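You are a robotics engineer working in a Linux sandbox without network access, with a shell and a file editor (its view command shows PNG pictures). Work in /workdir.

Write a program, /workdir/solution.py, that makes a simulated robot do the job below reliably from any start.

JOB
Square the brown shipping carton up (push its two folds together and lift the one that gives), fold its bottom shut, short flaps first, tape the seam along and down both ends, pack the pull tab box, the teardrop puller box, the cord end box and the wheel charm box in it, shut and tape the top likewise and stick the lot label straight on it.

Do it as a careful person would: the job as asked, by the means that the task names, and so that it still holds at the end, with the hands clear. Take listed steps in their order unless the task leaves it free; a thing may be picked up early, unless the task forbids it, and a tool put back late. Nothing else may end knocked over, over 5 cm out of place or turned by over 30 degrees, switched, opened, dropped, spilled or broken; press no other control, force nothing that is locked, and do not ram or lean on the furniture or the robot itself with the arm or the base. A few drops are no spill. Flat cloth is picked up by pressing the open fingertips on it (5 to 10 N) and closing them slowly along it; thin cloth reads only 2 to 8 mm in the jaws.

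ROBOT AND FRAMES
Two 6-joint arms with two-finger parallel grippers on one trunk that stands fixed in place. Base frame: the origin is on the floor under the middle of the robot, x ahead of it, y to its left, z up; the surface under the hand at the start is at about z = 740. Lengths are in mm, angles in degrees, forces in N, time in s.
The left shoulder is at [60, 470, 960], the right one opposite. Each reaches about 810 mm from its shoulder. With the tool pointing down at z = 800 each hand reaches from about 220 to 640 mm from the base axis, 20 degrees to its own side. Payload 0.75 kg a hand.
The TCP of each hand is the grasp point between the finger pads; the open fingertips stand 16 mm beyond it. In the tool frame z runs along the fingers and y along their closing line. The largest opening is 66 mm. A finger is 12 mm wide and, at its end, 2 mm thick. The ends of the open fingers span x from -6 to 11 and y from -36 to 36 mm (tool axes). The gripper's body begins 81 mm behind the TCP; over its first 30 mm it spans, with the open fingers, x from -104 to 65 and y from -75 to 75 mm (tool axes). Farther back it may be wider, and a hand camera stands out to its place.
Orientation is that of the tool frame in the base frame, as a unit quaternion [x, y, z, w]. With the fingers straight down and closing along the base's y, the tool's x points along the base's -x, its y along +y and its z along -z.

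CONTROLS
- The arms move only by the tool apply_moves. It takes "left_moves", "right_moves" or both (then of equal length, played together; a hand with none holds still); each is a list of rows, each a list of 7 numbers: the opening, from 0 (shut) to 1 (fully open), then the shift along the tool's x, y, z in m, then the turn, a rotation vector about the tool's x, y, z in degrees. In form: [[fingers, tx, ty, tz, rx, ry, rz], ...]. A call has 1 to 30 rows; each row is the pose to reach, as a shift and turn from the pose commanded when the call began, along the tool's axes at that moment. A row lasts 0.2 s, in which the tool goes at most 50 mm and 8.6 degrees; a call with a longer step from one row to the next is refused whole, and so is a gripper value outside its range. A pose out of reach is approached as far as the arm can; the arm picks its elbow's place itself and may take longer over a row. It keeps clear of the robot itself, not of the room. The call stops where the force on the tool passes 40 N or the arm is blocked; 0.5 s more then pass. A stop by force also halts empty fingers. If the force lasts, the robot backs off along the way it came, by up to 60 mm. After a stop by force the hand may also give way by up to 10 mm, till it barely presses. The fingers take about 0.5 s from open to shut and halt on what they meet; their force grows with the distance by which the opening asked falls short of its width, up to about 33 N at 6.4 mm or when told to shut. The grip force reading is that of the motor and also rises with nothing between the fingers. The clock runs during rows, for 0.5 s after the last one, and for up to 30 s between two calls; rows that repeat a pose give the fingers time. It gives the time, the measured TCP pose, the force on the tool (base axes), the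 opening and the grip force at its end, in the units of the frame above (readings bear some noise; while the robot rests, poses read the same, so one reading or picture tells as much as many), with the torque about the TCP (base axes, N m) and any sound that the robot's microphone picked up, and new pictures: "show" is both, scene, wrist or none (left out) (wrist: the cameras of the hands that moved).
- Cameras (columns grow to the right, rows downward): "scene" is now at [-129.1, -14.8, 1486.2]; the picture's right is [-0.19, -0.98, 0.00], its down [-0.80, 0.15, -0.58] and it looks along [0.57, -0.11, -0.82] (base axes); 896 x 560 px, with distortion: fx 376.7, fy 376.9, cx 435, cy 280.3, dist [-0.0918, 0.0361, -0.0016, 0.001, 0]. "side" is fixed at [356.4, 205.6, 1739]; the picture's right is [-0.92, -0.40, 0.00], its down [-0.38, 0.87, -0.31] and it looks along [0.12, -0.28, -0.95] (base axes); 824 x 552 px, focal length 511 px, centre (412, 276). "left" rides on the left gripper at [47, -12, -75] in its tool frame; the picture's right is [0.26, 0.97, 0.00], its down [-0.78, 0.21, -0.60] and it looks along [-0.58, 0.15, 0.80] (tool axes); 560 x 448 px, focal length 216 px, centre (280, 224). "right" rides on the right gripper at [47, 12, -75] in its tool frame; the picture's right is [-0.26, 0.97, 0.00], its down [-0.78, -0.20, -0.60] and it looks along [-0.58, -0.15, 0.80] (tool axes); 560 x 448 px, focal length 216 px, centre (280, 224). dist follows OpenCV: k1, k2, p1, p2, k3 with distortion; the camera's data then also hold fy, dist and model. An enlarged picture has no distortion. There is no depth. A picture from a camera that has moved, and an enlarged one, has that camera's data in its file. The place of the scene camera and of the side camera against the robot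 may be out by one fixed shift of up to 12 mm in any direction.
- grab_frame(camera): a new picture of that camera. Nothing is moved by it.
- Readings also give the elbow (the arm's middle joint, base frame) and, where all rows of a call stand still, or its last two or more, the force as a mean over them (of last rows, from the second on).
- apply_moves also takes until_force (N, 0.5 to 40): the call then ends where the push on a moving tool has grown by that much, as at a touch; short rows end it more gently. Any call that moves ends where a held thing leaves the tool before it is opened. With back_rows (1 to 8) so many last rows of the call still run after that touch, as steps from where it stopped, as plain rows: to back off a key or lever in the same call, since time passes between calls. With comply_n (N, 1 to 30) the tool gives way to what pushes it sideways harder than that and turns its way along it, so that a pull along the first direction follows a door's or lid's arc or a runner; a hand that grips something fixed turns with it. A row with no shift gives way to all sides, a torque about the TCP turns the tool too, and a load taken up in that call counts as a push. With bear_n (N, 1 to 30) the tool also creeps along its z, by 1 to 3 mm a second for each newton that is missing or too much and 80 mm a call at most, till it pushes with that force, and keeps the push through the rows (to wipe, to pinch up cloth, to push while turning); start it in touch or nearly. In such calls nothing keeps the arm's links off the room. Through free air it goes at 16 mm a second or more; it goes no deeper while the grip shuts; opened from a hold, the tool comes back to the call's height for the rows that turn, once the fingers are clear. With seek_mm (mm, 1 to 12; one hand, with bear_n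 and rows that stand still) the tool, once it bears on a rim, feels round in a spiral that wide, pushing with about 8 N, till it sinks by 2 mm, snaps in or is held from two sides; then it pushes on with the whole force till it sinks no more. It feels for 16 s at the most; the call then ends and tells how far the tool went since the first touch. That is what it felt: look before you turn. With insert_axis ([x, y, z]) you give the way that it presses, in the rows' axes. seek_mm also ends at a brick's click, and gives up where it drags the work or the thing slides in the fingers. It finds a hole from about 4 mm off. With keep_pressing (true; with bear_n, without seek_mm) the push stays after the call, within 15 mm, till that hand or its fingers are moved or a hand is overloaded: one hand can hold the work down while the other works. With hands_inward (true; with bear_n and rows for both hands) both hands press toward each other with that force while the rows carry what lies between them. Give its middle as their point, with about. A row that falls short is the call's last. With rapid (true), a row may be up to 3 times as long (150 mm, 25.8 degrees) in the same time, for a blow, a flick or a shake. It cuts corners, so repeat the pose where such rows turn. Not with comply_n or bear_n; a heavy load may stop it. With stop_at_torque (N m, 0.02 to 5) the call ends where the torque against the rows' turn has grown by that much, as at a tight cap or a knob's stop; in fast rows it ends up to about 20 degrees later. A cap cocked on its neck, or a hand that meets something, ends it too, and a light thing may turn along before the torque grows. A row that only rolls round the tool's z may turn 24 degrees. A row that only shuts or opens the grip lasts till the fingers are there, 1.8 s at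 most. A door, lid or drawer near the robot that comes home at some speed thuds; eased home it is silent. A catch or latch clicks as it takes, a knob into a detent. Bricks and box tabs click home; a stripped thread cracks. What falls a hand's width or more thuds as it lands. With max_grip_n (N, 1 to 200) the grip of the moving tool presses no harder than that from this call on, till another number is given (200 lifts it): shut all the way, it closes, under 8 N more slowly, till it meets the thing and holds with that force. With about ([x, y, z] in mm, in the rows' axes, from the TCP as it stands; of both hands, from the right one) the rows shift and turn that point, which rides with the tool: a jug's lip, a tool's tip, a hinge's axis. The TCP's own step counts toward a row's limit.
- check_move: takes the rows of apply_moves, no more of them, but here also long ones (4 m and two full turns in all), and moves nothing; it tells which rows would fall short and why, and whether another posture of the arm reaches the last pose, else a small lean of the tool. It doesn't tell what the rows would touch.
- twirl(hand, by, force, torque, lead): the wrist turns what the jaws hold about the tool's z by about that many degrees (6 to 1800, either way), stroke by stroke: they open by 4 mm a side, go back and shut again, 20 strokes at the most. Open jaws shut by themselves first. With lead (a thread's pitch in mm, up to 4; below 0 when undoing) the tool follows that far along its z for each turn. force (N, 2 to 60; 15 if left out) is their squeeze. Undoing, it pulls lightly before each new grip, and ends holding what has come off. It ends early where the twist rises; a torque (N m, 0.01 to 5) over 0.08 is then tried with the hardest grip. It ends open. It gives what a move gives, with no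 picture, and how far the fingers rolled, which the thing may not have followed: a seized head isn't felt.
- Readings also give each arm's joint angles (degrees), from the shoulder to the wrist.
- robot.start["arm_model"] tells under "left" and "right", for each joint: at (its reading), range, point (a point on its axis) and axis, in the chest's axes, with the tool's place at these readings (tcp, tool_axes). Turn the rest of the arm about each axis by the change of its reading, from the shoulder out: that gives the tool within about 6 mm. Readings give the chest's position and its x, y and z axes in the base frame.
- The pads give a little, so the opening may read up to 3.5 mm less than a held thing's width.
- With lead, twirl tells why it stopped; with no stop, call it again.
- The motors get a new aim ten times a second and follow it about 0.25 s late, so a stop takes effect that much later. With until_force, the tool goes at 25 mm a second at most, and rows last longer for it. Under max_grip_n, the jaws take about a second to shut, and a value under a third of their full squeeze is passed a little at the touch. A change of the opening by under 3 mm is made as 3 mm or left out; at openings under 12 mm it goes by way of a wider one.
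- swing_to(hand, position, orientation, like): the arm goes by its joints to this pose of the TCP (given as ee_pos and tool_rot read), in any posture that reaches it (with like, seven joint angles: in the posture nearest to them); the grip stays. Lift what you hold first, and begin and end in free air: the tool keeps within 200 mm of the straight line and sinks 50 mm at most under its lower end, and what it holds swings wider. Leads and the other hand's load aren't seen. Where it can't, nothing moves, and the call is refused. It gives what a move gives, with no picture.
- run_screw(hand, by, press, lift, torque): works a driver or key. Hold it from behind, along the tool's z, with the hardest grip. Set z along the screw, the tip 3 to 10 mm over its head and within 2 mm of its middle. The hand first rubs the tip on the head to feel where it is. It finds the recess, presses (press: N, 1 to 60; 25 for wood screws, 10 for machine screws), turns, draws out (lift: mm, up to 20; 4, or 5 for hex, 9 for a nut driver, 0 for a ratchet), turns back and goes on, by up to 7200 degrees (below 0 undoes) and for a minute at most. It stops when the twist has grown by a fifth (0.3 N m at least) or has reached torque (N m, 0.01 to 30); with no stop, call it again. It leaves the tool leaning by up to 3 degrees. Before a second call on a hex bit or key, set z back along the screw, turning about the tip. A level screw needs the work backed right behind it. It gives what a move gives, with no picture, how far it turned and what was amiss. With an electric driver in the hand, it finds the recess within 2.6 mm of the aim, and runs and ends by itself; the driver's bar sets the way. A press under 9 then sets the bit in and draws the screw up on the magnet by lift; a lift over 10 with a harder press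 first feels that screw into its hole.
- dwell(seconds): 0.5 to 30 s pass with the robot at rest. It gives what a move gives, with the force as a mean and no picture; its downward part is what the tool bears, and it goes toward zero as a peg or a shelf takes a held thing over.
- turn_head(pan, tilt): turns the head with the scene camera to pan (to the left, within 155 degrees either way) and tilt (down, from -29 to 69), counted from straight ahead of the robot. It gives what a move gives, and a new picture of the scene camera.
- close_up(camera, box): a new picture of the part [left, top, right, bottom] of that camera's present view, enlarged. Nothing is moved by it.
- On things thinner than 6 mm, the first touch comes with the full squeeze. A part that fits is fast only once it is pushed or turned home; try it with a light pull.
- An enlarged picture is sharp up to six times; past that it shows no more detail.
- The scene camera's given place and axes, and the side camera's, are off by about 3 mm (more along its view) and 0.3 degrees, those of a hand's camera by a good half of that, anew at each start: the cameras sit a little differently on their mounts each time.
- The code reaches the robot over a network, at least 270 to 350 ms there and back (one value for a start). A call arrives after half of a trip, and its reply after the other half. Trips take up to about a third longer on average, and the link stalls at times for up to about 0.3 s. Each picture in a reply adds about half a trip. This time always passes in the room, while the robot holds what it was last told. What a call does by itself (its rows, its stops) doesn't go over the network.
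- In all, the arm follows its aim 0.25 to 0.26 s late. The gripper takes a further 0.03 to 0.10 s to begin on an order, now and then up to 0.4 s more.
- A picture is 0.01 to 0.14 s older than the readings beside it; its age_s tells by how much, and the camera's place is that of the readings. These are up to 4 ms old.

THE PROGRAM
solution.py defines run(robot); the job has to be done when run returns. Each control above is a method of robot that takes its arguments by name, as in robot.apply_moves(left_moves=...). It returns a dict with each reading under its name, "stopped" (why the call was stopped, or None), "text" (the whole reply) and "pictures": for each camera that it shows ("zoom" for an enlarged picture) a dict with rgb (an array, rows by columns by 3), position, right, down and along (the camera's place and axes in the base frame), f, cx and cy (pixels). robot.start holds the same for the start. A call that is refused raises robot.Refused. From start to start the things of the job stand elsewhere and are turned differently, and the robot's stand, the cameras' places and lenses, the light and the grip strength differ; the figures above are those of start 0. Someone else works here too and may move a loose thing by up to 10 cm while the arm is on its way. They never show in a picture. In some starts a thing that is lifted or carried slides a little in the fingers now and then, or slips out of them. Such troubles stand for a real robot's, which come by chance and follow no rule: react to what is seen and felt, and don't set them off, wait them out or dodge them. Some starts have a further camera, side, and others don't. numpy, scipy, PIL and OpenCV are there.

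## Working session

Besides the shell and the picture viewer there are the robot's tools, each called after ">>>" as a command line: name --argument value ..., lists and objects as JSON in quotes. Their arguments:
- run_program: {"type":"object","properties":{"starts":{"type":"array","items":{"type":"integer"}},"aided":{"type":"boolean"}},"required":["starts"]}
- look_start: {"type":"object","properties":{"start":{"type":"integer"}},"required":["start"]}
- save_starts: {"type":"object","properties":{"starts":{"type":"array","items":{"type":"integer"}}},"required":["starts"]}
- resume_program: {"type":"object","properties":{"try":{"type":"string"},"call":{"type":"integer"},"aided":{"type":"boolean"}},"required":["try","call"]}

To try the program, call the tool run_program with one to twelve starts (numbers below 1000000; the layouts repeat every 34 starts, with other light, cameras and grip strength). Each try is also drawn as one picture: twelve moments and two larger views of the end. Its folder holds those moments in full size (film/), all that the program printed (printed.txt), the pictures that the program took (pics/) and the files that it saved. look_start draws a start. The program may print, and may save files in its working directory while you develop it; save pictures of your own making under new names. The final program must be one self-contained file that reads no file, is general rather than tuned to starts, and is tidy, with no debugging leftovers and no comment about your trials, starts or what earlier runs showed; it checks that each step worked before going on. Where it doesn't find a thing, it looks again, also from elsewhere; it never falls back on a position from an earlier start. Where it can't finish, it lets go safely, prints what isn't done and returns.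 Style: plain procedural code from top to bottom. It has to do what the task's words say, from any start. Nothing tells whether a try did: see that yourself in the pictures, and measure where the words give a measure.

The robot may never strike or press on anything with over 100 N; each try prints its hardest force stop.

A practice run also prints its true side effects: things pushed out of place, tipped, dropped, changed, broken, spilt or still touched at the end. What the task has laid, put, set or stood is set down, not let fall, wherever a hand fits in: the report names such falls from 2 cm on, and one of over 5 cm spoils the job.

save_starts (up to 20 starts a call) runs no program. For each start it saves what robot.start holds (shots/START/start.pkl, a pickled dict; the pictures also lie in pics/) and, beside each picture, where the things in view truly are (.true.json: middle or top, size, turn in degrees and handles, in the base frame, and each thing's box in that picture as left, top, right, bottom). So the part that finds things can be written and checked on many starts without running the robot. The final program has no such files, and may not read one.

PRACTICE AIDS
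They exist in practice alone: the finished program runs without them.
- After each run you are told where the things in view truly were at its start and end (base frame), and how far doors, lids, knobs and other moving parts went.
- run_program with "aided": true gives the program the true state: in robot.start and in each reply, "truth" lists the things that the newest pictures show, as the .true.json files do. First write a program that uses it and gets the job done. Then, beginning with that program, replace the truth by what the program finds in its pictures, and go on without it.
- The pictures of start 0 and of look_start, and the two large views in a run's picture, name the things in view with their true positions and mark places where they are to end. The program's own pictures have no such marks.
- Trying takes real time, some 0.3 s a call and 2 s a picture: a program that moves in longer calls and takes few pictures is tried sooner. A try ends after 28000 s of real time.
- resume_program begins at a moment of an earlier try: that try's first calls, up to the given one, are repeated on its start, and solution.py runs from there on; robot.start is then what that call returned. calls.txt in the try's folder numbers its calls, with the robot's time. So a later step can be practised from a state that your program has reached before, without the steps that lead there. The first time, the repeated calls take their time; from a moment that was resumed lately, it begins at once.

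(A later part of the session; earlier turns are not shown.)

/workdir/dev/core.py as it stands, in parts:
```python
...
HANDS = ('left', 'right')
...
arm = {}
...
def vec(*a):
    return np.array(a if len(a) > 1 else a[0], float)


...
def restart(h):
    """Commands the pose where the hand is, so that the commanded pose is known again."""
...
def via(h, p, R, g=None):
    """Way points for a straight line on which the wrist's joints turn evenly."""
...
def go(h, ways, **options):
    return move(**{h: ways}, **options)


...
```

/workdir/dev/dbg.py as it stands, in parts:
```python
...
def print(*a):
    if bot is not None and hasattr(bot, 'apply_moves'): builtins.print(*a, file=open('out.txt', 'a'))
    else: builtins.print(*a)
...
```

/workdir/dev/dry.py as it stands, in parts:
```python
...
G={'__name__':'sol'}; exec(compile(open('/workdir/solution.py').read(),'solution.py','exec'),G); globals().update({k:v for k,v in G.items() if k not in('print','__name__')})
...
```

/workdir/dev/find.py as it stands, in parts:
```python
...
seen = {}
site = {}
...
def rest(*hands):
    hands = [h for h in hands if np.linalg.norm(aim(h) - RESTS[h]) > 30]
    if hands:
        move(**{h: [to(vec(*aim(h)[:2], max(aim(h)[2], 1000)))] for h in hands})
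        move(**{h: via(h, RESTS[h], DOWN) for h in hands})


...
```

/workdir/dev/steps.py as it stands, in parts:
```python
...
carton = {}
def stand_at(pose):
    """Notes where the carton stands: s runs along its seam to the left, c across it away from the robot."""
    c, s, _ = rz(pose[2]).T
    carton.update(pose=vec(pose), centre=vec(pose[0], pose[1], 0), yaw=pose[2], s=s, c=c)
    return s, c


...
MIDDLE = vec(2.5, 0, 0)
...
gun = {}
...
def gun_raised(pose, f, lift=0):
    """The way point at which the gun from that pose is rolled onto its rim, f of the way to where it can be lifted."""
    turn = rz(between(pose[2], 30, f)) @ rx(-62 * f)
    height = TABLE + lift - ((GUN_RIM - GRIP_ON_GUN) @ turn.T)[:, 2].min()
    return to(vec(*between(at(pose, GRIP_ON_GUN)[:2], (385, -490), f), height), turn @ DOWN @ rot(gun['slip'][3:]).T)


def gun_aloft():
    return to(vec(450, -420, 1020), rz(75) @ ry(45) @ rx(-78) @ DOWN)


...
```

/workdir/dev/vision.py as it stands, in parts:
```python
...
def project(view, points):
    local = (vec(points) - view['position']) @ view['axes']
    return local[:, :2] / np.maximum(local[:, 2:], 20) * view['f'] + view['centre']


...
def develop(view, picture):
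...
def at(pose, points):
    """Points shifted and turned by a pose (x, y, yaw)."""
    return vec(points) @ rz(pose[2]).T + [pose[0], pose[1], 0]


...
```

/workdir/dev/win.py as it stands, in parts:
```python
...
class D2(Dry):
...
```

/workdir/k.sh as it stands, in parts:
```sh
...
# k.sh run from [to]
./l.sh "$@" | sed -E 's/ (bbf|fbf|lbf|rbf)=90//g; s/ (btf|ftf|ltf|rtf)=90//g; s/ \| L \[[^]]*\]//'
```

```bash
cd /workdir && cat > dev/win3.py <<'E'
import sys,pickle,numpy as np
exec(open('/workdir/dev/win.py').read().split("if __name__")[0])
def test(pose,top,lam):
    d=D2(st); d.on=False; d.Q={h:[] for h in HANDS}
    for h in HANDS: restart(h)
    carton.clear(); stand_at(vec(pose)); carton.update(top=top,bent={}); gun['slip']=vec(0,0,0,0,lam,0); site['taping']=vec(pose)
    G['see_gun_in_hand']=lambda:0
    rest(*HANDS); arm['right'].update(contact=MIDDLE,holds='tape gun'); seen['tape gun']=vec(450,-535,0)
    go('right',via('right',*gun_raised(seen['tape gun'],1,60)[:2])); go('right',gun_aloft()); G['hold_shut']()
    d.on=True; G['tape_seam']()
    L,R=vec(d.Q['left']),vec(d.Q['right'])
    return L[:,8].min(),R[:,8].min(),R[:,8].max(),np.abs(R[:,9]).max(),np.abs(R[:,11]).max(),R[:,10].min()
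from multiprocessing import Pool
def row(a):
    lam,top,yaw,y=a
    return f'{lam:.0f} {top} {yaw} {y} '+' | '.join(f"{x}: "+' '.join(f'{v:3.0f}' for v in test((x,y,yaw),top,lam)) for x in (365,378,391))
with Pool(2) as P:
    for r in P.map(row,[(lam,836,yaw,y) for lam in (-10,-2) for yaw in (15,18,21,24) for y in (-106,-94,-82)]): print(r)
E
echo "Lelbow Relbowmin Relbowmax fore roll pitch"; time python3 dev/win3.py
```

```text
Lelbow Relbowmin Relbowmax fore roll pitch
-10 836 15 -106 365:  46  63 152 156 114  58 | 378:  39  63 150 158 114  57 | 391:  36  62 148 160 114  56
-10 836 15 -94 365:  50  58 150 154 116  59 | 378:  44  57 148 156 116  58 | 391:  36  57 146 158 116  57
-10 836 15 -82 365:  54  52 149 151 119  60 | 378:  48  51 147 154 119  59 | 391:  41  51 145 156 119  57
-10 836 18 -106 365:  54  69 151 163 110  56 | 378:  48  69 149 165 110  55 | 391:  41  68 146 166 110  55
-10 836 18 -94 365:  57  64 149 160 113  57 | 378:  52  64 147 162 112  56 | 391:  46  63 145 164 112  55
-10 836 18 -82 365:  60  59 148 158 115  57 | 378:  56  59 146 160 115  56 | 391:  50  58 144 162 115  55
-10 836 21 -106 365:  60  75 149 169 107  54 | 378:  55  74 147 171 106  54 | 391:  50  74 145 172 106  53
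-10 836 21 -94 365:  63  70 148 166 109  55 | 378:  59  70 146 168 109  54 | 391:  54  69 143 170 108  53
-10 836 21 -82 365:  66  65 147 164 111  55 | 378:  62  65 144 166 111  54 | 391:  57  64 142 167 111  54
-10 836 24 -106 365:  65  80 148 175 103  53 | 378:  61  79 145 175 103  53 | 391:  56  79 143 175 103  52
-10 836 24 -94 365:  68  76 146 172 105  53 | 378:  64  75 144 174 105  53 | 391:  60  75 143 175 105  52
-10 836 24 -82 365:  71  71 145 170 108  54 | 378:  67  71 143 172 107  53 | 391:  63  71 142 173 107  52
-2 836 15 -106 365:  46  54 152 154 123  58 | 378:  39  54 150 157 123  57 | 391:  36  53 148 159 123  56
-2 836 15 -94 365:  50  48 151 152 126  59 | 378:  44  47 149 154 126  58 | 391:  36  46 147 156 126  56
-2 836 15 -82 365:  54  40 149 149 130  59 | 378:  48  39 147 151 130  58 | 391:  41  38 145 153 130  57
-2 836 18 -106 365:  54  61 151 162 119  56 | 378:  48  61 149 164 119  55 | 391:  41  60 147 165 119  54
-2 836 18 -94 365:  57  56 150 159 122  56 | 378:  52  55 148 161 122  55 | 391:  46  55 145 163 122  54
-2 836 18 -82 365:  60  49 148 156 125  57 | 378:  56  49 146 158 125  56 | 391:  50  48 144 160 125  55
-2 836 21 -106 365:  60  68 150 168 116  54 | 378:  55  67 148 170 115  53 | 391:  50  67 145 172 115  52
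-2 836 21 -94 365:  63  63 148 166 118  54 | 378:  59  62 146 167 118  53 | 391:  54  62 144 169 118  52
-2 836 21 -82 365:  66  57 147 163 121  54 | 378:  62  57 145 165 121  54 | 391:  57  56 143 166 121  53
-2 836 24 -106 365:  65  73 148 175 112  52 | 378:  61  73 146 175 112  51 | 391:  56  73 144 175 112  51
-2 836 24 -94 365:  68  69 147 172 114  52 | 378:  64  69 145 174 114  52 | 391:  60  68 143 175 114  51
-2 836 24 -82 365:  71  64 146 169 117  53 | 378:  67  64 143 171 117  52 | 391:  63  63 142 173 116  51
real	0m29.477s
user	0m56.717s
sys	0m0.209s
```

```bash
cd /workdir && grep -h ">>" runs/099_start*/out.txt | grep -v "heard" | sed -E 's/[0-9]+(\.[0-9]+)?/N/g' | sort | uniq -c | sort -rn | cut -c1-200; grep -c leant runs/099_start*/out.txt runs/090_start*/out.txt; grep -h "heard" runs/099_start*/out.txt | sort | uniq -c | sort -rn
```

```text
      9    >> stopped in row N (right hand): the held thing left the tool; the commanded pose is now the measured one
      4    >> stopped in row N (left hand): the held thing left the tool; the commanded pose is now the measured one
      4    >> left hand out of reach, approached as far as the arm can: row N (row N: the arm would meet the robot's body; short by N mm and N degrees)
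      3    >> stopped in row N (right hand): the force on the tool passed its limit at N N (the readings are from after the stop); the commanded pose is now the measured one
      3    >> right hand out of reach, approached as far as the arm can: row N (row N: joint N at its end (N is at the shoulder); short by N mm and N degrees)
      2    >> the left forearm leant on something, up to N N
      2    >> stopped in row N (left hand): the force on the tool passed its limit at N N (the readings are from after the stop); the commanded pose is now the measured one
      1    >> stopped (right hand): the held thing left the tool; the commanded pose is now the measured one
runs/099_start50/out.txt:0
runs/099_start51/out.txt:0
runs/099_start53/out.txt:0
runs/099_start55/out.txt:0
runs/099_start56/out.txt:0
runs/099_start57/out.txt:2
runs/099_start58/out.txt:0
runs/099_start59/out.txt:0
runs/099_start60/out.txt:0
runs/099_start61/out.txt:0
runs/099_start62/out.txt:0
runs/099_start63/out.txt:0
runs/090_start34/out.txt:0
runs/090_start35/out.txt:0
runs/090_start36/out.txt:0
runs/090_start39/out.txt:0
runs/090_start40/out.txt:0
runs/090_start41/out.txt:0
runs/090_start42/out.txt:0
runs/090_start44/out.txt:0
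runs/090_start46/out.txt:0
runs/090_start47/out.txt:0
runs/090_start48/out.txt:0
runs/090_start49/out.txt:0
    189    >> heard: rip
     35    >> heard: rip, rip
     21    >> heard: snap
     16    >> heard: snap, rip
      7    >> heard: rip, snap, rip
      3    >> heard: rip, snap
      2    >> heard: rip, rip, rip
```

```bash
cd /workdir && for n in 55 58 59; do echo == $n; grep -B4 -A3 "limit at 40" runs/099_start$n/out.txt | cut -c1-200; done; for n in 55 58 59; do echo; awk '/F\[/' runs/099_start$n/log.txt | python3 -c "
import sys,re
for l in sys.stdin:
    for m in re.finditer(r'F\[([^]]*)\]',l):
        f=[float(x) for x in m.group(1).split()]
        if sum(x*x for x in f)**.5>33: print(l[:250].rstrip()); break
"; done
```

```text
== 55
[454] -- shortb
[459] carton08 [390.6 -43.9  -0.4  -3.1] share 0.89
creased   t=472 d [  0.4   0.8 861.2] yaw -1.2 tilt 0 lw=91 rbf=14 rw=91 | L [ 0.7 -0.4  1.3] R [ 2.2 -1.1 -1.4] 
[478] carton09 [ 385.7 -101.9   15.4    0.5] share 0.77
   >> stopped in row 12 (left hand): the force on the tool passed its limit at 40 N (the readings are from after the stop); the commanded pose is now the measured one
Trying again, as stopped in row 12 (left hand): the force on the tool passed its limit at 40 N (the readings are from after the stop); the commanded pose is now the measured one.
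[494] carton10 [ 385.5 -103.2   16.3    0.1] share 0.77
pushed    t=501 d [ -3.1  -2.9 861.2] yaw 0.2 tilt 0 lw=90 rbf=100 rw=90 | L [-0.9 -1.   1.1] R [-2.8 -4.9 -7.5] 
[508] carton11 [ 385.7 -103.3   16.7   -1.1] share 0.76
--
left pushed t=1132 d [ -1.8  -1.8 787.3] yaw -0.9 tilt 0 fbf=90 lbf=90 ltf=72 lw=92 rbf=90 rtf=113 rw=92 | L [-6.3 -2.  13.9] R [1.7 2.  0.8] 
shorts    t=1135 d [ -1.6  -2.  787.3] yaw -1.2 tilt 0 bbf=90 fbf=90 lbf=90 ltf=73 lw=92 rtf=84 rw=92 | L [-5.9 -2.  12.9] R [-0.  -0.3  1.2] 
[1140] carton34 [378.4 -96.2  22.5  -2.2] share 0.55
near 48   t=1148 d [ -1.6  16.6 787.3] yaw 8.0 tilt 0 bbf=90 btf=20 fbf=90 lbf=90 ltf=78 lw=89 rtf=85 rw=89 | L [-1.8  9.6  8.9] R [-9.5  1.8 15.2] 
   >> stopped in row 6 (right hand): the force on the tool passed its limit at 40 N (the readings are from after the stop); the commanded pose is now the measured one
near 76   t=1160 d [ -2.2   6.4 787.3] yaw 2.2 tilt 0 bbf=90 btf=72 lbf=90 ltf=88 lw=88 rbf=90 rtf=89 rw=88 | L [ 1.5  1.  -2.5] R [-3.4  5.7  4.2] 
near off  t=1162 d [ -2.2   6.4 787.3] yaw 2.2 tilt 0 bbf=90 btf=68 lbf=90 ltf=88 lw=88 rbf=90 rtf=89 rw=88 | L [ 1.5  0.8 -2.9] R [-0.1  1.   2.5] 
near      t=1165 d [ -1.9   6.4 787.3] yaw 2.0 tilt 0 bbf=90 btf=90 lbf=90 ltf=90 lw=88 rbf=90 rtf=90 rw=88 | L [ 2.7  2.2 -2.9] R [-0.6  1.5  3.2] 
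== 58
s112      t=605 d [  3.   -1.2 861.4] yaw -0.4 tilt 0 bbf=90 fbf=90 lbf=90 lw=89 rbf=90 | L [ 6.2 10.2  1.1] R [-0.9 -5.9 -5.5] roller [105.2  -3.3 919.3] a 42
s124      t=607 d [  3.   -0.9 861.4] yaw -0.4 tilt 0 bbf=90 fbf=90 lbf=90 lw=89 rbf=90 | L [ 6.2 10.3  1.2] R [ 13.3 -12.7 -25.1] roller [136.6 -10.7 894.9] a 48
s136      t=609 d [  3.   -0.9 861.4] yaw -0.4 tilt 0 bbf=90 fbf=90 lbf=90 lw=89 rbf=90 | L [ 6.2 10.3  1.1] R [ 13.7 -11.1 -23.5] roller [148.6 -10.7 895.8] a 48
beyond    t=614 d [  3.   -0.9 861.4] yaw -0.4 tilt 0 bbf=90 fbf=90 lbf=90 lw=89 rbf=90 | L [ 6.2 10.3  1.1] R [ 0.2  0.1 -1.6] roller [135.7   1.  895.8] a 36
   >> stopped in row 5 (left hand): the force on the tool passed its limit at 40 N (the readings are from after the stop); the commanded pose is now the measured one
[622] wall-11    F 3.2 w 23.5 pry 0.0
   >> heard: rip
[624] wall-11    F 3.6 w 24.5 pry 5.0
== 59
   >> heard: rip, snap, rip
[1430] wall-52    F 4.9 w 25.7 pry 12.7
far-52    t=1430 d [ -3.1   3.4 787.2] yaw 1.2 tilt 0 bbf=90 btf=90 fbf=90 ftf=90 lbf=90 ltf=90 lw=88 rtf=92 | L [ 5.7  9.2 -2.8] R [-3.8 -1.2  3.6] roller [126.9   0.7 775.1] a 37
   >> heard: snap
   >> stopped in row 8 (right hand): the force on the tool passed its limit at 40 N (the readings are from after the stop); the commanded pose is now the measured one
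   >> stopped in row 3 (right hand): the force on the tool passed its limit at 40 N (the readings are from after the stop); the commanded pose is now the measured one
taped     t=1447 d [ -3.1   3.4 787.1] yaw 1.1 tilt 0 btf=90 fbf=90 ftf=90 lbf=90 ltf=90 lw=88 rtf=92 | L [3.7 2.4 0.1] R [-1.8  4.6  1. ] roller [161.3  -1.3 881.1] a 78
[1456] gun41 [-11.8  -0.2  -1.5  -0.2  -4.    0.8] share 0.65
[1456]   gun true roller [-193.9  -36.2   -5.2] rot [-1.  -3.5  1.2] seen [-192.3  -34.8   -9.4]


249 square_carton:2098 hold_lip:2025 feel:330 l [393 -8 726] e[3.4 -6.3 18.5] r[-1 -2 -0] F[-12 19 25] w0.0 q[64 48 96 -115 25 66]
620 tape_up:1394 tape_seam:1368 l [398 -19 913] e[8 10.8 1 ] r[5 -5 -1] F[9 -12 34] w28.6 q[40 44 60 45 73 -94] | r [324 21 899] e[1.3 2.7 -1.7] r[-0 -0 1] F[2 16 -10] w21.8 q[86 45 66 -104 64 -120]
620 tape_up:1394 tape_seam:1368 l [398 -19 913] e[8 10.8 1 ] r[5 -5 -1] F[9 -12 34] w28.6 q[40 44 60 45 73 -94] | r [324 21 899] e[1.3 2.7 -1.7] r[-0 -0 1] F[2 16 -10] w21.8 q[86 45 66 -104 64 -120]
```

```bash
cd /workdir && awk '$1>=472 && $1<=502' runs/099_start55/log.txt | cut -c1-250; echo; awk '$1>=1135 && $1<=1162' runs/099_start55/log.txt | cut -c1-250; echo; awk '$1>=1430 && $1<=1448' runs/099_start59/log.txt | cut -c1-260; echo;  awk '$1>=846 && $1<=860' runs/099_start57/log.txt | cut -c1-260; grep -h "^near 48" runs/099*/out.txt | sed -E 's/ (bbf|fbf|lbf|rbf)=90//g' | cut -c1-150
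```

```text
472 shut_flaps:1173 bend_right_flap:1058 r [376 -181 1003] e[-1.7 1.8 -1.4] r[0 0 0] F[1 0 -7] w23.8 q[57 9 94 -34 73 44]
478 shut_flaps:1175 fold_short_flaps:1066 l [332 62 973] e[0.1 -1.4 1.1] r[0 -0 -0] F[-8 9 -2] w65.9 q[53 10 95 12 49 -26] | r [427 -248 1023] e[0.3 0.5 -0.4] r[-0 -0 0] F[0 1 4] w65.9 q[9 14 89 49 87 -105]
482 shut_flaps:1175 fold_short_flaps:1069 l [354 14 898] e[0.1 0.5 -0.6] r[0 0 0] F[-8 11 -1] w65.9 q[54 24 90 14 41 -27] | r [413 -201 963] e[-0.2 -0.5 1.5] r[-0 -0 0] F[2 0 4] w65.9 q[16 17 96 52 76 -109]
487 shut_flaps:1175 fold_short_flaps:1072 l [354 12 899] e[1 0.4 0.3] r[-0 -0 -0] F[8 -13 -2] w65.9 q[54 24 89 14 40 -27] | r [398 -167 906] e[0.4 0.4 3.9] r[0 -0 -0] F[8 3 -1] w65.9 q[21 22 100 54 67 -114]
490 let_go:1656 l [348 32 1000] e[-0.1 1.2 -1 ] r[0 -0 -0] F[0 -2 -6] w65.9 q[53 15 83 11 55 -24] | r [409 -199 1000] e[1.3 -2.5 -0.2] r[0 -0 0] F[-0 1 -8] w65.9 q[16 15 92 50 80 -104]
494 shut_flaps:1175 fold_short_flaps:1066 l [339 67 973] e[0.6 -1.1 -1 ] r[-0 -0 -0] F[10 -12 0] w65.9 q[51 10 95 14 49 -30] | r [426 -247 1023] e[0.3 -1.7 0.9] r[0 -0 0] F[2 1 -5] w65.9 q[9 13 91 50 86 -105]
498 shut_flaps:1175 fold_short_flaps:1069 l [352 12 898] e[-0.6 0.5 0.9] r[0 0 0] F[-7 11 -1] w65.9 q[54 24 89 14 41 -29] | r [414 -202 963] e[-1.2 0.5 0.6] r[-0 0 0] F[4 1 3] w65.9 q[16 17 97 53 75 -109]
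501 shut_flaps:1175 fold_short_flaps:1072 l [352 12 898] e[-0.7 -1.2 1.1] r[-0 0 0] F[-4 6 2] w65.9 q[54 24 89 14 41 -28] | r [403 -165 910] e[-3.9 -4 -7.5] r[-2 -1 2] F[3 2 8] w65.9 q[21 22 101 55 65 -114]

1135 shut_flaps:1175 fold_short_flaps:1098 r [414 -181 925] e[-0.3 -0.2 1.2] r[-0 0 0] F[-0 1 -7] w65.9 q[41 16 91 -3 64 19]
1140 shut_flaps:1176 fold_long_flaps:1139 r [366 -264 959] e[1.2 -0.7 1.2] r[-0 -0 0] F[2 1 3] w42.9 q[7 13 109 55 84 -125]
1145 shut_flaps:1176 fold_long_flaps:1141 pinch_flap:1037 r [345 -212 897] e[1.7 -0.9 -1.1] r[-0 -0 0] F[3 -1 5] w2.7 q[16 20 115 62 72 -132]
1148 shut_flaps:1176 fold_long_flaps:1141 r [388 -194 876] e[5.3 -8.1 15.2] r[3 -2 0] F[-16 -13 21] w10.9 q[16 43 81 56 101 -85]
1150 shut_flaps:1176 fold_long_flaps:1146 l [315 56 919] e[0.7 -1.4 10.9] r[-1 -1 -0] F[8 -11 -2] w0.0 q[56 11 103 10 38 -19]
1156 shut_flaps:1176 fold_long_flaps:1147 l [315 56 919] e[-1.3 -0.2 8.8] r[-1 -0 0] F[2 -1 3] w0.0 q[56 11 103 10 37 -19] | r [401 -189 849] e[6.6 -1 4.7] r[2 -1 -1] F[-10 -4 7] w3.1 q[17 61 64 62 114 -57]
1156 shut_flaps:1176 fold_long_flaps:1147 r [401 -189 849] e[6.6 -1 4.7] r[2 -1 -1] F[-10 -4 7] w3.1 q[17 61 64 62 114 -57]
1160 shut_flaps:1176 fold_long_flaps:1148 l [320 -39 856] e[0.3 1.8 -2.5] r[0 -0 -0] F[2 -2 5] w0.0 q[62 32 85 4 35 -8]
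1162 shut_flaps:1176 fold_long_flaps:1150 slide_off:1136 r [415 -228 866] e[0.9 0.3 2.5] r[0 -0 -0] F[-5 -0 -4] w22.6 q[13 56 67 57 114 -64]

1430 tape_up:1394 tape_seam:1369 tape_wall:1316 r [339 26 784] e[0.1 -3.9 3.6] r[1 -0 -2] F[-4 -11 2] w25.7 q[85 61 58 -106 68 -126]
1433 tape_up:1394 tape_seam:1371 r [339 26 784] e[-0.1 -7.9 -1 ] r[-1 -0 -1] F[0 25 -14] w26.0 q[84 54 69 -109 69 -112]
1444 tape_up:1394 tape_seam:1375 l [411 -13 840] e[9 7.7 -2.8] r[4 -6 -2] F[7 -7 25] w28.8 q[39 51 59 46 69 -101] | r [321 48 886] e[5 0.7 1.3] r[-0 -2 1] F[2 18 -10] w22.3 q[82 30 86 -110 67 -74]
1444 tape_up:1394 tape_seam:1375 l [411 -13 840] e[9 7.7 -2.8] r[4 -6 -2] F[7 -7 25] w28.8 q[39 51 59 46 69 -101] | r [321 48 886] e[5 0.7 1.3] r[-0 -2 1] F[2 18 -10] w22.3 q[82 30 86 -110 67 -74]
1444 tape_up:1394 tape_seam:1375 l [411 -13 840] e[9 7.7 -2.8] r[4 -6 -2] F[7 -7 25] w28.8 q[39 51 59 46 69 -101] | r [321 48 886] e[5 0.7 1.3] r[-0 -2 1] F[2 18 -10] w22.3 q[82 30 86 -110 67 -74]
1447 tape_up:1394 tape_seam:1377 l [455 148 936] e[1.1 4.3 0.1] r[0 -0 0] F[17 -6 -3] w29.1 q[21 35 73 49 85 -110]

846 tape_up:1394 tape_seam:1362 r [341 16 921] e[-2.7 -3 -2 ] r[-1 1 -0] F[-1 -13 4] w21.7 q[83 37 74 -106 62 -111]
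848 tape_up:1394 tape_seam:1362 r [338 27 921] e[-15.7 7.9 -25 ] r[3 5 0] F[-2 -14 -3] w21.7 q[84 40 70 -103 62 -108]
850 tape_up:1394 tape_seam:1362 r [334 38 921] e[-13.2 8.2 -23.3] r[3 5 0] F[-2 -18 -3] w21.7 q[85 42 66 -102 62 -110]
853 tape_up:1394 tape_seam:1365 r [334 38 899] e[7.4 7.1 7.3] r[4 -1 -0] F[-2 -16 1] w22.5 q[85 47 60 -107 64 -117]
855 tape_up:1394 tape_seam:1366 settle:315 r [334 38 899] e[-5.9 -0.8 -0.7] r[-3 -1 1] F[-0 0 -1] w22.6 q[86 49 61 -105 63 -123]
856 tape_up:1394 tape_seam:1366 settle:315 r [334 38 899] e[-1.6 -2.8 3.7] r[-2 -1 -0] F[1 2 -10] w22.6 q[85 48 60 -105 63 -123]
857 tape_up:1394 tape_seam:1366 settle:315 r [334 38 899] e[-1 1.1 -4.2] r[-0 0 0] F[2 25 -10] w22.6 q[85 48 61 -105 63 -121]
860 tape_up:1394 tape_seam:1368 l [410 -14 913] e[7.7 12.1 -0.3] r[5 -5 -1] F[2 -5 30] w28.8 q[39 46 54 44 76 -93] | r [337 29 899] e[0.6 0.9 -4.4] r[-0 0 0] F[3 24 -10] w22.6 q[85 46 65 -106 63 -118]
near 48   t=548 d [ -1.8   9.  861.8] yaw -0.6 tilt 0 btf=2 fbf=46 lbf=89 lw=87 rw=87 | L [1.3 2.6 0.9] R [-0.6  0.9  1.9] 
near 48   t=1112 d [  0.7   8.4 787.2] yaw 1.2 tilt 0 btf=44 ltf=92 lw=90 rtf=86 rw=90 | L [ 2.3 -0.1 -3.3] R [ 4.3 -0.3  2.6] 
near 48   t=547 d [ -0.9  -1.6 861.2] yaw -0.2 tilt 0 fbf=43 lbf=91 lw=87 rbf=91 rw=87 | L [ 0.5 -1.2  0.1] R [1.4 0.5 3.4] 
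near 48   t=1135 d [  0.5  -1.7 787.3] yaw 0.4 tilt 0 btf=44 ltf=92 lw=91 rtf=86 rw=91 | L [ 0.2 -0.9 -2. ] R [ 1.1 -0.3  1.3] 
near 48   t=601 d [  0.6   9.4 861.9] yaw 0.6 tilt 0 btf=3 fbf=45 lw=87 rbf=84 rw=87 | L [ 1.8  4.  -0.5] R [ 1.  -0.7  3.2] 
near 48   t=1207 d [  1.1   5.2 787.3] yaw 1.9 tilt 0 btf=47 ltf=90 lw=88 rtf=94 rw=88 | L [ 0.6  0.5 -2.2] R [-0.9 -2.   1.6] 
near 48   t=541 d [ -0.5   6.4 861.5] yaw 1.1 tilt 0 btf=2 fbf=45 lbf=84 lw=92 rbf=88 rw=92 | L [2.3 5.1 5.3] R [-1.5  1.4  2.3] 
near 48   t=1148 d [ -1.6  16.6 787.3] yaw 8.0 tilt 0 btf=20 ltf=78 lw=89 rtf=85 rw=89 | L [-1.8  9.6  8.9] R [-9.5  1.8 15.2] 
near 48   t=613 d [ -4.    8.6 861.9] yaw -1.0 tilt 0 btf=2 fbf=43 lbf=92 lw=87 rbf=84 rw=87 | L [ 1.3  2.4 -3.4] R [-1.9  1.4  2.2] 
near 48   t=1247 d [ -2.6   7.9 787.3] yaw 1.2 tilt 0 btf=42 ltf=87 lw=91 rtf=85 rw=91 | L [ 1.2 -2.5 -1.2] R [5.2 1.8 3.1] 
near 48   t=720 d [  0.    8.4 861.6] yaw 0.7 tilt 0 btf=3 fbf=44 lbf=91 lw=87 rbf=84 rw=87 | L [ 2.6  3.5 -1.5] R [ 0.8 -1.   3.2] 
near 48   t=1440 d [  0.    4.8 787.1] yaw 1.9 tilt 0 btf=47 ltf=91 lw=88 rtf=93 rw=88 | L [ 1.2 -0.1 -2.2] R [-0.1 -1.8  2. ] 
near 48   t=470 d [  1.6   3.2 861.8] yaw -0.0 tilt 0 btf=2 fbf=44 lw=87 rbf=84 rw=87 | L [0.8 1.7 1.3] R [-1.   0.9  3.3] 
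near 48   t=1073 d [  3.7   1.8 787.2] yaw 1.3 tilt 0 btf=44 ltf=93 lw=90 rtf=86 rw=90 | L [ 1.  -0.5 -2.4] R [1.7 0.3 2.6] 
near 48   t=716 d [ -2.3   6.2 861.2] yaw -0.3 tilt 0 btf=3 fbf=45 lbf=89 lw=87 rbf=85 rw=87 | L [ 0.6  1.7 -1.2] R [-0.3 -0.1  1.8] 
near 48   t=1269 d [ -1.8   3.8 787.3] yaw 1.0 tilt 0 btf=46 ltf=88 lw=88 rtf=92 rw=88 | L [ 0.4 -0.7 -1.4] R [ 0.6 -0.7  1.9] 
near 48   t=517 d [ -2.9   8.3 861.6] yaw 0.0 tilt 0 btf=3 fbf=44 lbf=89 lw=87 rbf=87 rw=87 | L [ 0.6  2.1 -0.7] R [-0.5  0.6  1.5] 
near 48   t=1105 d [ -2.1   9.7 787.2] yaw 2.6 tilt 0 btf=39 ltf=92 lw=91 rtf=84 rw=91 | L [ 1.8 -0.4 -4.4] R [4.2 2.3 5.6] 
near 48   t=530 d [  3.9  -2.7 861.9] yaw -0.6 tilt 0 fbf=45 lw=87 rbf=93 rw=87 | L [ 0.9  0.9 -1.1] R [-1.4  0.7  1.7] 
near 48   t=1172 d [  5.2  -3.5 787.2] yaw 1.5 tilt 0 btf=45 ltf=89 lw=88 rtf=88 rw=88 | L [ 1.2 -0.1 -1.6] R [0.1 0.3 1.4] 
near 48   t=580 d [  2.6   9.8 861.2] yaw -0.5 tilt 0 fbf=45 lw=87 rbf=84 rw=87 | L [ 0.4  0.1 -0.3] R [-1.3  0.7  2.2] 
near 48   t=1205 d [  3.8  10.3 787.2] yaw 0.3 tilt 0 btf=44 ltf=90 lw=91 rtf=86 rw=91 | L [ 1.  -0.6 -1.7] R [0.2 0.  1.7] 
near 48   t=623 d [ -1.2   2.3 861.2] yaw -0.4 tilt 0 btf=2 fbf=45 lbf=92 lw=87 rbf=85 rw=87 | L [ 1.5  0.9 -2. ] R [-1.1  1.2  1.8] 
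near 48   t=1287 d [ -1.6   1.1 787.2] yaw 1.0 tilt 0 btf=45 ltf=91 lw=89 rtf=91 rw=89 | L [ 0.4 -0.7 -1.9] R [-1.3  0.3  0.8] 
```

```bash
cd /workdir && grep -H "^shorts" runs/099*/out.txt runs/090*/out.txt | sed -E 's/runs.(...)_start(..).out.txt:/\1 \2 /' | python3 -c "
import sys,re
for l in sys.stdin:
    z=float(re.search(r'd \[\s*\S+\s+\S+\s+(\S+?)\s*\]',l).group(1)); k='t' if z<800 else 'b'
    g=lambda n:(re.search(n+r'=(-?\d+)',l) or [0,'?'])[1]
    print(l[:7],k,'l',g('l'+k+'f'),'r',g('r'+k+'f'),'lw',g('lw'),re.search(r'L \[[^]]*\]',l).group(0))
" | paste - - | cut -c1-150; grep -h "packed\|above" runs/099_start55/out.txt | cut -c1-200
```

```text
099 50  b l 88 r 91 lw 87 L [ 0.1 -0.8  1.2]	099 50  t l 88 r 81 lw 88 L [0.3 0.9 0.3]
099 51  b l 90 r 91 lw 88 L [ 0.4 -2.   0.4]	099 51  t l 88 r 82 lw 91 L [-1.4 -1.1  1.1]
099 53  b l 88 r 82 lw 88 L [ 0.1 -1.6  0.9]	099 53  t l 86 r 94 lw 88 L [-1.1  0.1  1.3]
099 55  b l 78 r 103 lw 87 L [-2.5 -3.1 11.9]	099 55  t l 73 r 84 lw 92 L [-5.9 -2.  12.9]
099 56  b l 89 r 81 lw 88 L [-0.2 -1.3 -1.2]	099 56  t l 83 r 81 lw 87 L [-0.3 -1.1  1.9]
099 57  b l 90 r 84 lw 88 L [ 1.1 -1.2 -0.7]	099 57  t l 88 r 93 lw 88 L [-0.3 -0.5  0.6]
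099 58  b l 89 r 84 lw 88 L [-0.  -1.7  1.6]	099 58  t l 89 r 83 lw 89 L [-0.6 -0.7  0.8]
099 59  b l 88 r 85 lw 87 L [-0.6 -2.2 -0.6]	099 59  t l 84 r 92 lw 88 L [-1.  -0.9  1.4]
099 60  b l 89 r 87 lw 87 L [-0.7 -2.2 -0.3]	099 60  t l 89 r 79 lw 88 L [ 0.4 -0.1 -1.4]
099 61  b l 90 r 93 lw 87 L [ 0.4 -1.5 -1. ]	099 61  t l 86 r 87 lw 88 L [-0.3 -0.2  0.6]
099 62  b l 90 r 83 lw 88 L [ 0.1 -1.5  0.1]	099 62  t l 86 r 82 lw 90 L [-1.  -0.4  1.6]
099 63  b l 90 r 85 lw 88 L [-0.2 -2.2  0.2]	099 63  t l 86 r 91 lw 89 L [-1.3 -1.   1.5]
090 35  b l 90 r 90 lw 88 L [-0.6 -1.3  1. ]	090 35  t l 91 r 91 lw 88 L [-0.6 -0.9 -1.1]
090 39  b l 89 r 82 lw 88 L [-0.5 -1.8 -1.3]	090 39  t l 85 r 87 lw 88 L [-0.5 -1.2  0.3]
090 40  b l 89 r 84 lw 88 L [-0.  -2.9 -0.1]	090 40  t l 86 r 82 lw 88 L [-0.6  0.   1.5]
090 41  b l 88 r 91 lw 87 L [ 0.3 -1.3  0.8]	090 41  t l 86 r 92 lw 90 L [-1.6 -0.2  1. ]
090 42  b l 88 r 83 lw 87 L [-1.8 -0.9  2.3]	090 42  t l 89 r 86 lw 88 L [ 0.2 -1.9  0.5]
090 44  b l 88 r 82 lw 88 L [ 0.7 -1.7  1.7]	090 44  t l 90 r 80 lw 88 L [ 0.3 -0.4 -0.7]
090 47  b l 89 r 87 lw 87 L [-0.9 -0.4 -0.2]	090 47  t l 87 r 85 lw 88 L [-0.3 -0.2  0.8]
090 48  b l 89 r 79 lw 88 L [-0.7 -1.3  0.1]	090 49  b l 89 r 92 lw 88 L [-0.8 -1.4  0.2]
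[114] above teard in hand [15.8  5.2 -8.4] tilt 14 w 54.6
[157] above wheel in hand [  9.8  -5.2 -13.3] tilt 0 w 51.9
[196] above pull  in hand [ 10.4  -5.4 -10.2] tilt 0 w 51.9
[265] above cord  in hand [13.6 -6.2 -0.7] tilt 20 w 56.6
[849] above pull  in hand [18.3 -2.6 -3.8] tilt 22 w 51.9
[860] packed pull  [-1.2  6.5 -3. ]
[894] above teard in hand [19.3 -3.2 -6.7] tilt 0 w 51.9
[905] packed teard [ 2.1  4.4 -0.6]
[992] above cord  in hand [16.6 -2.7 -6.8] tilt 22 w 51.1
[1002] packed cord  [ 1.6  6.  -2.2]
[1041] above wheel in hand [17.7 -2.6 -3.5] tilt 1 w 51.9
[1052] packed wheel [-0.4  4.9 -0.1]
```

```bash
cd /workdir && awk '$2>=1126 && $2<=1150' runs/099_start55/calls.txt | cut -c1-100 | head -30; awk '$1>=1120 && $1<=1136' runs/099_start55/log.txt | cut -c1-250;  awk '$1>=1170 && $1<=1196' runs/099_start53/log.txt | grep fold_short| cut -c1-250
```

```text
709 1126.2 s grab_frame
710 1128.3 s apply_moves
711 1132.1 s apply_moves
712 1132.5 s grab_frame
713 1135.1 s apply_moves
714 1135.4 s grab_frame
715 1140.5 s apply_moves
716 1140.8 s close_up
717 1141.4 s grab_frame
718 1144.9 s apply_moves
719 1148.2 s apply_moves
720 1148.5 s grab_frame
1120 shut_flaps:1175 fold_short_flaps:1077 l [349 30 892] e[-0.1 -2.9 10.3] r[-1 -1 0] F[0 -0 -8] w0.0 q[55 21 94 11 37 -22] | r [417 -189 915] e[1 0.3 0.6] r[0 0 0] F[-9 -7 -3] w65.9 q[40 16 93 -3 61 18]
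1122 shut_flaps:1175 fold_short_flaps:1080 r [417 -189 890] e[0.6 -0.4 0.5] r[0 -0 -0] F[1 1 4] w65.9 q[40 18 95 -4 57 19]
1124 shut_flaps:1175 fold_short_flaps:1082 r [416 -186 807] e[1.1 -0 3.4] r[0 -0 -0] F[4 1 7] w65.9 q[40 26 100 -5 44 21]
1126 shut_flaps:1175 fold_short_flaps:1089 r [420 -197 807] e[-2 2.2 1.8] r[0 -0 -0] F[12 7 -6] w12.9 q[39 25 102 -4 43 19]
1128 shut_flaps:1175 fold_short_flaps:1091 r [412 -178 810] e[1.9 -1.2 0.6] r[0 -0 -0] F[-8 -8 2] w53.0 q[41 26 100 -4 45 22]
1132 shut_flaps:1175 fold_short_flaps:1093 l [373 -30 835] e[0.6 -6.5 13.9] r[-1 -1 -0] F[2 -4 9] w0.0 q[57 36 79 10 37 -19] | r [412 -178 810] e[1.2 2.4 0.8] r[0 -0 -0] F[-8 -7 2] w53.4 q[41 26 99 -4 45 22]
1135 shut_flaps:1175 fold_short_flaps:1098 r [414 -181 925] e[-0.3 -0.2 1.2] r[-0 0 0] F[-0 1 -7] w65.9 q[41 16 91 -3 64 19]
1173 shut_flaps:1175 fold_short_flaps:1077 l [357 32 892] e[-1.1 -1.2 1.4] r[0 0 -0] F[-1 -1 -8] w0.0 q[53 22 94 12 38 -24] | r [414 -190 915] e[0.3 -0.1 0.6] r[-0 0 -0] F[-9 -7 -3] w65.7 q[40 16 94 -4 61 22]
1176 shut_flaps:1175 fold_short_flaps:1080 r [413 -190 890] e[2.3 0.8 -0.2] r[-0 -0 -0] F[2 1 5] w65.7 q[40 18 96 -4 57 23]
1177 shut_flaps:1175 fold_short_flaps:1081 settle:315 r [413 -190 890] e[-1.1 1.1 -0.2] r[0 0 0] F[12 10 -2] w65.7 q[40 17 97 -4 57 22]
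1179 shut_flaps:1175 fold_short_flaps:1082 r [412 -187 807] e[-0.9 -0.3 1.6] r[-0 0 0] F[1 1 8] w65.7 q[40 25 102 -5 44 24]
1185 shut_flaps:1175 fold_short_flaps:1089 l [357 32 892] e[1 -1.4 5.5] r[-0 -0 0] F[2 -3 -6] w0.0 q[53 22 93 12 38 -24] | r [416 -198 807] e[-2.2 2.7 -0.2] r[0 -0 0] F[12 10 -8] w12.4 q[39 25 103 -5 42 23]
1185 shut_flaps:1175 fold_short_flaps:1089 r [416 -198 807] e[-2.2 2.7 -0.2] r[0 -0 0] F[12 10 -8] w12.4 q[39 25 103 -5 42 23]
1187 shut_flaps:1175 fold_short_flaps:1091 r [409 -178 810] e[-0.5 -1.4 0.2] r[-0 -0 -0] F[-9 -8 3] w52.4 q[41 25 101 -6 44 26]
1191 shut_flaps:1175 fold_short_flaps:1093 l [378 -28 835] e[0.7 -1.4 2.5] r[-0 -0 -0] F[4 -5 7] w0.0 q[55 37 79 11 37 -21] | r [409 -178 810] e[-1.4 1.7 0.2] r[0 0 -0] F[-4 -4 2] w52.7 q[42 26 101 -5 44 26]
1194 shut_flaps:1175 fold_short_flaps:1098 r [410 -182 925] e[-3 0.6 -1.7] r[0 0 0] F[1 1 -8] w65.7 q[41 15 93 -4 62 23]
```

```bash
cd /workdir && grep -oE "^[0-9]+ .* l \[[^]]*\] e\[[^]]*\] r\[[^]]*\] F\[[^]]*\] w[0-9.]+ q\[[^]]*\]" runs/099_start55/log.txt | awk '($1>=454 && $1<=600) || ($1>=1084 && $1<=1195)' | sed -E 's/shut_flaps:[0-9]+ //' | cut -c1-150; sed -n '/^70[0-9] /p;/^69[0-9] /p' runs/099_start55/calls.txt
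```

```text
478 fold_short_flaps:1066 l [332 62 973] e[0.1 -1.4 1.1] r[0 -0 -0] F[-8 9 -2] w65.9 q[53 10 95 12 49 -26]
482 fold_short_flaps:1069 l [354 14 898] e[0.1 0.5 -0.6] r[0 0 0] F[-8 11 -1] w65.9 q[54 24 90 14 41 -27]
487 fold_short_flaps:1072 l [354 12 899] e[1 0.4 0.3] r[-0 -0 -0] F[8 -13 -2] w65.9 q[54 24 89 14 40 -27]
490 let_go:1656 l [348 32 1000] e[-0.1 1.2 -1 ] r[0 -0 -0] F[0 -2 -6] w65.9 q[53 15 83 11 55 -24]
494 fold_short_flaps:1066 l [339 67 973] e[0.6 -1.1 -1 ] r[-0 -0 -0] F[10 -12 0] w65.9 q[51 10 95 14 49 -30]
498 fold_short_flaps:1069 l [352 12 898] e[-0.6 0.5 0.9] r[0 0 0] F[-7 11 -1] w65.9 q[54 24 89 14 41 -29]
501 fold_short_flaps:1072 l [352 12 898] e[-0.7 -1.2 1.1] r[-0 0 0] F[-4 6 2] w65.9 q[54 24 89 14 41 -28]
503 fold_short_flaps:1075 l [348 26 898] e[-0.7 -1.6 1 ] r[-0 -0 -0] F[10 -14 -1] w65.9 q[54 22 93 15 40 -31]
508 fold_short_flaps:1077 l [369 25 965] e[-0 0.4 0.4] r[-0 0 -0] F[1 -1 -7] w0.0 q[51 20 82 14 52 -29]
519 fold_short_flaps:1089 l [369 25 965] e[1 0.6 12.2] r[-1 -1 1] F[2 -2 -5] w0.0 q[51 19 82 13 53 -28]
525 fold_short_flaps:1093 l [387 -36 908] e[-2.1 -3.6 13.9] r[-1 -1 -0] F[3 -4 8] w0.0 q[55 34 69 12 50 -26]
544 fold_long_flaps:1146 l [324 62 992] e[1.6 1.7 10.9] r[-1 -1 -0] F[8 -11 1] w0.0 q[53 7 94 13 52 -27]
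549 fold_long_flaps:1148 l [322 -33 929] e[-1.5 -1.2 8.6] r[-1 -0 -0] F[2 -2 5] w0.0 q[61 25 80 7 47 -14]
554 fold_long_flaps:1152 l [324 -33 913] e[1.8 5.1 0.4] r[1 -0 -0] F[-1 2 7] w0.0 q[61 27 81 6 45 -15]
572 fold_long_flaps:1160 l [332 -31 975] e[-0.5 -0.9 10.7] r[-1 -0 -0] F[0 -2 -7] w0.0 q[60 24 72 7 55 -14]
575 fold_long_flaps:1162 l [360 -21 935] e[-0.2 1.1 6.3] r[0 -0 -0] F[0 -1 5] w65.9 q[56 27 76 9 50 -19]
582 fold_long_flaps:1167 hold_shut:1120 l [360 -21 913] e[-1.3 5.8 -1 ] r[2 -0 -1] F[0 -4 14] w32.0 q[56 29 78 8 48 -21]
1106 fold_short_flaps:1066 l [315 69 900] e[2.7 -3.6 9.6] r[-1 -1 0] F[-5 6 0] w65.9 q[55 12 107 12 34 -22]
1110 fold_short_flaps:1069 l [334 15 825] e[1.4 -0.6 7.5] r[-0 -1 -0] F[-8 16 2] w65.9 q[57 28 98 12 27 -21]
1113 fold_short_flaps:1072 l [334 15 825] e[2.2 -0.8 8 ] r[-0 -1 -0] F[-4 8 2] w65.9 q[57 28 97 11 27 -21]
1115 fold_short_flaps:1075 l [328 29 825] e[2.7 -3.8 11.8] r[-1 -1 -0] F[8 -12 -4] w65.9 q[57 25 101 13 25 -23]
1120 fold_short_flaps:1077 l [349 30 892] e[-0.1 -2.9 10.3] r[-1 -1 0] F[0 -0 -8] w0.0 q[55 21 94 11 37 -22]
1132 fold_short_flaps:1093 l [373 -30 835] e[0.6 -6.5 13.9] r[-1 -1 -0] F[2 -4 9] w0.0 q[57 36 79 10 37 -19]
1150 fold_long_flaps:1146 l [315 56 919] e[0.7 -1.4 10.9] r[-1 -1 -0] F[8 -11 -2] w0.0 q[56 11 103 10 38 -19]
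1156 fold_long_flaps:1147 l [315 56 919] e[-1.3 -0.2 8.8] r[-1 -0 0] F[2 -1 3] w0.0 q[56 11 103 10 37 -19]
1160 fold_long_flaps:1148 l [320 -39 856] e[0.3 1.8 -2.5] r[0 -0 -0] F[2 -2 5] w0.0 q[62 32 85 4 35 -8]
1165 fold_long_flaps:1152 l [322 -38 840] e[1 3.3 -2.9] r[1 0 -0] F[0 -0 13] w0.0 q[62 34 86 4 34 -9]
1181 fold_long_flaps:1160 l [326 -34 902] e[-0.9 0.5 -1 ] r[0 -0 0] F[-0 -1 -8] w0.0 q[62 28 82 4 42 -8]
1184 fold_long_flaps:1162 l [353 -22 862] e[-2.1 4.8 -6.4] r[1 0 -0] F[1 -2 5] w65.5 q[58 32 85 8 37 -15]
1191 fold_long_flaps:1167 hold_shut:1120 l [353 -22 840] e[1.2 6.9 -3 ] r[2 0 -1] F[7 -8 21] w32.0 q[57 34 85 7 35 -16]
690 1088.9 s close_up
691 1089.5 s grab_frame
692 1092.7 s apply_moves
693 1096.3 s apply_moves
694 1099.8 s apply_moves
695 1100.1 s grab_frame
696 1106.1 s apply_moves
697 1106.5 s close_up
698 1107.1 s grab_frame
699 1109.8 s apply_moves
700 1113.0 s apply_moves
701 1113.4 s grab_frame
702 1115.2 s apply_moves
703 1119.5 s apply_moves
704 1119.8 s close_up
705 1120.4 s grab_frame
706 1121.8 s apply_moves
707 1124.5 s apply_moves
708 1125.9 s apply_moves
709 1126.2 s grab_frame
```

```bash
cd /workdir && cat runs/*/out.txt runs/*/printed.txt 2>/dev/null | grep -hE "stopped|backed|gave way|leant" | sed -E 's/[0-9]+(\.[0-9]+)?/N/g; s/^ *>> //; s/Trying again, as //' | cut -c1-260 | sort | uniq -c | sort -rn | head -30
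```

```text
     51 stopped in row N (right hand): the force on the tool passed its limit at N N (the readings are from after the stop); the commanded pose is now the measured one
     40 stopped in row N (right hand): the held thing left the tool; the commanded pose is now the measured one
     32 stopped: out of reach
     23 stopped in row N (left hand): the force on the tool passed its limit at N N (the readings are from after the stop); the commanded pose is now the measured one
     13 stopped in row N (left hand): the held thing left the tool; the commanded pose is now the measured one
     11 stopped in row N (left hand): the force on the tool passed its limit at N N (the readings are from after the stop); the commanded pose is now the measured one.
      8 stopped: stopped in row N (right hand): the force on the tool passed its limit at N N (the readings are from after the stop); the commanded pose is now the measured one
      8 stopped in row N (right hand): the force on the tool passed its limit at N N (the readings are from after the stop) (hand on the other arm); the commanded pose is now the measured one
      7 The tape gun could not be set down gently, as stopped in row N (right hand): the force on the tool passed its limit at N N (the readings are from after the stop); the commanded pose is now the measured one.
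      6 stopped in row N (right hand): the force on the tool passed its limit at N N (the readings are from after the stop); the commanded pose is now the measured one.
      6 <run_path>.GiveUp: stopped
      6     raise GiveUp('stopped')
      4 the left forearm leant on something, up to N N
      3 stopped: stopped in row N (right hand): the held thing left the tool; the commanded pose is now the measured one
      3 posterN (N, N, N) N -N N ['stopped', 'text', 'N times; it has an f, cx and cy of its own', 'pictures']
      2 square_carton: stopped in row N (right hand): the force on the tool passed its limit at N N (the readings are from after the stop); the commanded pose is now the measured one
      2 park_box: stopped in row N (left hand): the held thing left the tool; the commanded pose is now the measured one
      2 park_box: stopped in row N (left hand): the force on the tool passed its limit at N N (the readings are from after the stop); the commanded pose is now the measured one
      2 TROUBLE stopped in row N (right hand): the force on the tool passed its limit at N N (the readings are from after the stop); the commanded pose is now the measured one ['run:N', 'job:N', 'fold_long_flaps:N', 'go:N', 'move:N', 'send:N']
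      2 STOP stopped in row N (right hand): the force on the tool changed by as much as was asked; the commanded pose now lies on the row's line, as far along as the tool got
      2 STOP stopped in row N (left hand): the force on the tool changed by as much as was asked; the commanded pose now lies on the row's line, as far along as the tool got
      1 {'stopped': None, 'text': 'right hand would fall short: row N (row N: the arm is stretched; short by N mm and N degrees; no clear posture reaches the last pose from here)', 'right hand would fall short': 'row N (row N: the arm is stretched; short by N mm and N
      1 stopped: stopped in row N (right hand): the arm was blocked (hand on something outside); the commanded pose is now the measured one
      1 stopped: stopped in row N (left hand): the force on the tool passed its limit at N N (the readings are from after the stop); the commanded pose is now the measured one
      1 stopped in row N (right hand): the force on the tool passed its limit at N N (the readings are from after the stop) (hand on the other arm); the commanded pose is now the measured one.
      1 stopped in row N (right hand): the arm was blocked (hand on something outside); the commanded pose is now the measured one
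      1 stopped (right hand): the held thing left the tool; the commanded pose is now the measured one
      1 square_carton: stopped in row N (left hand): the force on the tool passed its limit at N N (the readings are from after the stop); the commanded pose is now the measured one
      1 poster (N, N, N) N N N ['stopped', 'text', 'N times; it has an f, cx and cy of its own', 'pictures']
      1 gun (N, N, N) N -N -N ['stopped', 'text', 'N times; it has an f, cx and cy of its own', 'pictures']
```

```bash
cd /workdir && grep -h "last look" runs/099*/out.txt | awk '{print $4,$5,$6}' | sort | awk '{k=$1; if($NF=="None")n[k]++; else {c[k]++; s[k]=s[k]" "$NF}} END{for(k in n) print k,"None",n[k]; for(k in c) print k,s[k]}'; ls runs/099*/last*.pkl | wc -l; cat dev/offl.py | head -30; cat dev/t22.py
```

```text
pull None 3
teard None 1
cord None 57
pull  0.1 0.1 0.2 0.2 0.2 0.3 0.4 0.4 0.4 0.5 0.5 0.6 0.6 0.6 0.6 0.6 0.7 0.7 0.7 0.8 0.8 0.8 0.9 0.9 0.9 1.1 2.0
wheel  0.1 0.2 0.2 0.3 0.3 0.3 0.4 0.5 0.5 0.6 0.6 0.6 0.7 0.7 0.7 0.8 0.9 1.1 1.2 1.2 1.2 1.2 4.3
teard  0.2 0.2 0.2 0.2 0.2 0.3 0.3 0.3 0.4 0.4 0.4 0.4 0.4 0.5 0.5 0.5 0.6 0.6 0.7 0.8 1.0 1.1 3.6 89.4
cord  0.5 0.5 0.5 0.7 0.9 1.7
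63
import pickle,sys
exec(open('/workdir/dev/core.py').read())
np.set_printoptions(precision=0,suppress=True,linewidth=200)
class Fake: pass
def offline(s=29):
    f=Fake(); f.start=pickle.load(open(f'/workdir/shots/{s}/start.pkl','rb')); start_arms(f)
    for h in HANDS: adopt(h)
def trace(h,poses,contact=(0,0,0),q=None,show=True):
    """poses: list of (point,R); interpolates from the start posture"""
    a=arm[h]; q=a['angles'].copy() if q is None else vec(q); p,R=forward(h,q)[:2]; c=vec(contact); p=p+R@c; out=[]
    for k,(p1,R1) in enumerate(poses):
        p1=vec(p1); n=int(max(np.linalg.norm(p1-p)/20,np.linalg.norm(rotvec(R.T@R1))/5))+1; worst=0; jump=0
        for f in np.arange(1,n+1)/n:
            Rf=R@rot(rotvec(R.T@R1)*f); q1,m=inverse(h,p+(p1-p)*f-Rf@c,Rf,q); jump=max(jump,np.abs(q1-q).max()); q=q1; worst=max(worst,m)
        p,R=p1,R1; out.append(q)
        if show: print(h[0],k,'p',p,'J',q,'wrist',p-R@c-200*R[:,2],f'miss {worst:.0f} jump {jump:.0f}')
    return out
import sys; sys.argv=['x']
src=open('/workdir/dev/dry.py').read().split("for n in [int(a)")[0]; exec(src)
d=Dry(st); VERB=False
for h in HANDS: restart(h)
rest(*HANDS); site['taping']=vec(378,-94,21)
for pose in ((373,-97,30),(360,-110,12),(400,-70,28),(395,-120,14),(360,-115,30),(398,-115,30),(360,-75,30)):
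    print(pose); stand_at(vec(pose)); carton.update(top=BOTTOM,bent=dict(left=1,right=1,near=1,far=1)); shift_carton(site['taping']); rest('right'); hold_shut(); let_go(['left']); rest(*HANDS)
for pose in ((648,-489,92),(700,-420,0),(690,-560,-60),(680,-450,170),(650,-500,-120)):
    print(pose); seen['tape gun']=vec(pose); arm['right']['contact']=MIDDLE; draw_gun_near()
    seen['tape gun']=vec(pose)-[150,0,0]; G['draw_gun_near']=lambda:0; take_gun(); put_gun_down(vec(450,-535,0)); rest('right')
```

```bash
cd /workdir && cat > dev/t25.py <<'E'
import sys,glob,pickle
src=''.join(open(f'/workdir/dev/{n}.py').read() for n in ('core','vision','find')); exec(src)
from PIL import Image
def load(f):
    k=pickle.load(open(f,'rb')); v={x:k[x] for x in ('camera','position','axes')}
    return develop(v,dict(rgb=cv2.imdecode(k['png'],1),f=k['f'],cx=k['centre'][0],cy=k['centre'][1])),k['truth']
if __name__=='__main__':
  fs=sorted(glob.glob('/workdir/runs/099*/last*.pkl'))[::3][:20]; ims=[]
  for f in fs:
    v,t=load(f); im=v['rgb'].copy()
    cv2.polylines(im,[project(v,at(t['pose'],[(-45,-26,774),(45,-26,774),(45,26,774),(-45,26,774)])).astype(np.int32)],True,(255,0,0),1)
    ims.append(cv2.resize(im,(320,256)))
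  while len(ims)%5: ims.append(ims[0]*0)
  Image.fromarray(np.vstack([np.hstack(ims[i:i+5]) for i in range(0,len(ims),5)])).save('/workdir/v/a.png')
E
python3 dev/t25.py
```

```text
(no output)
```

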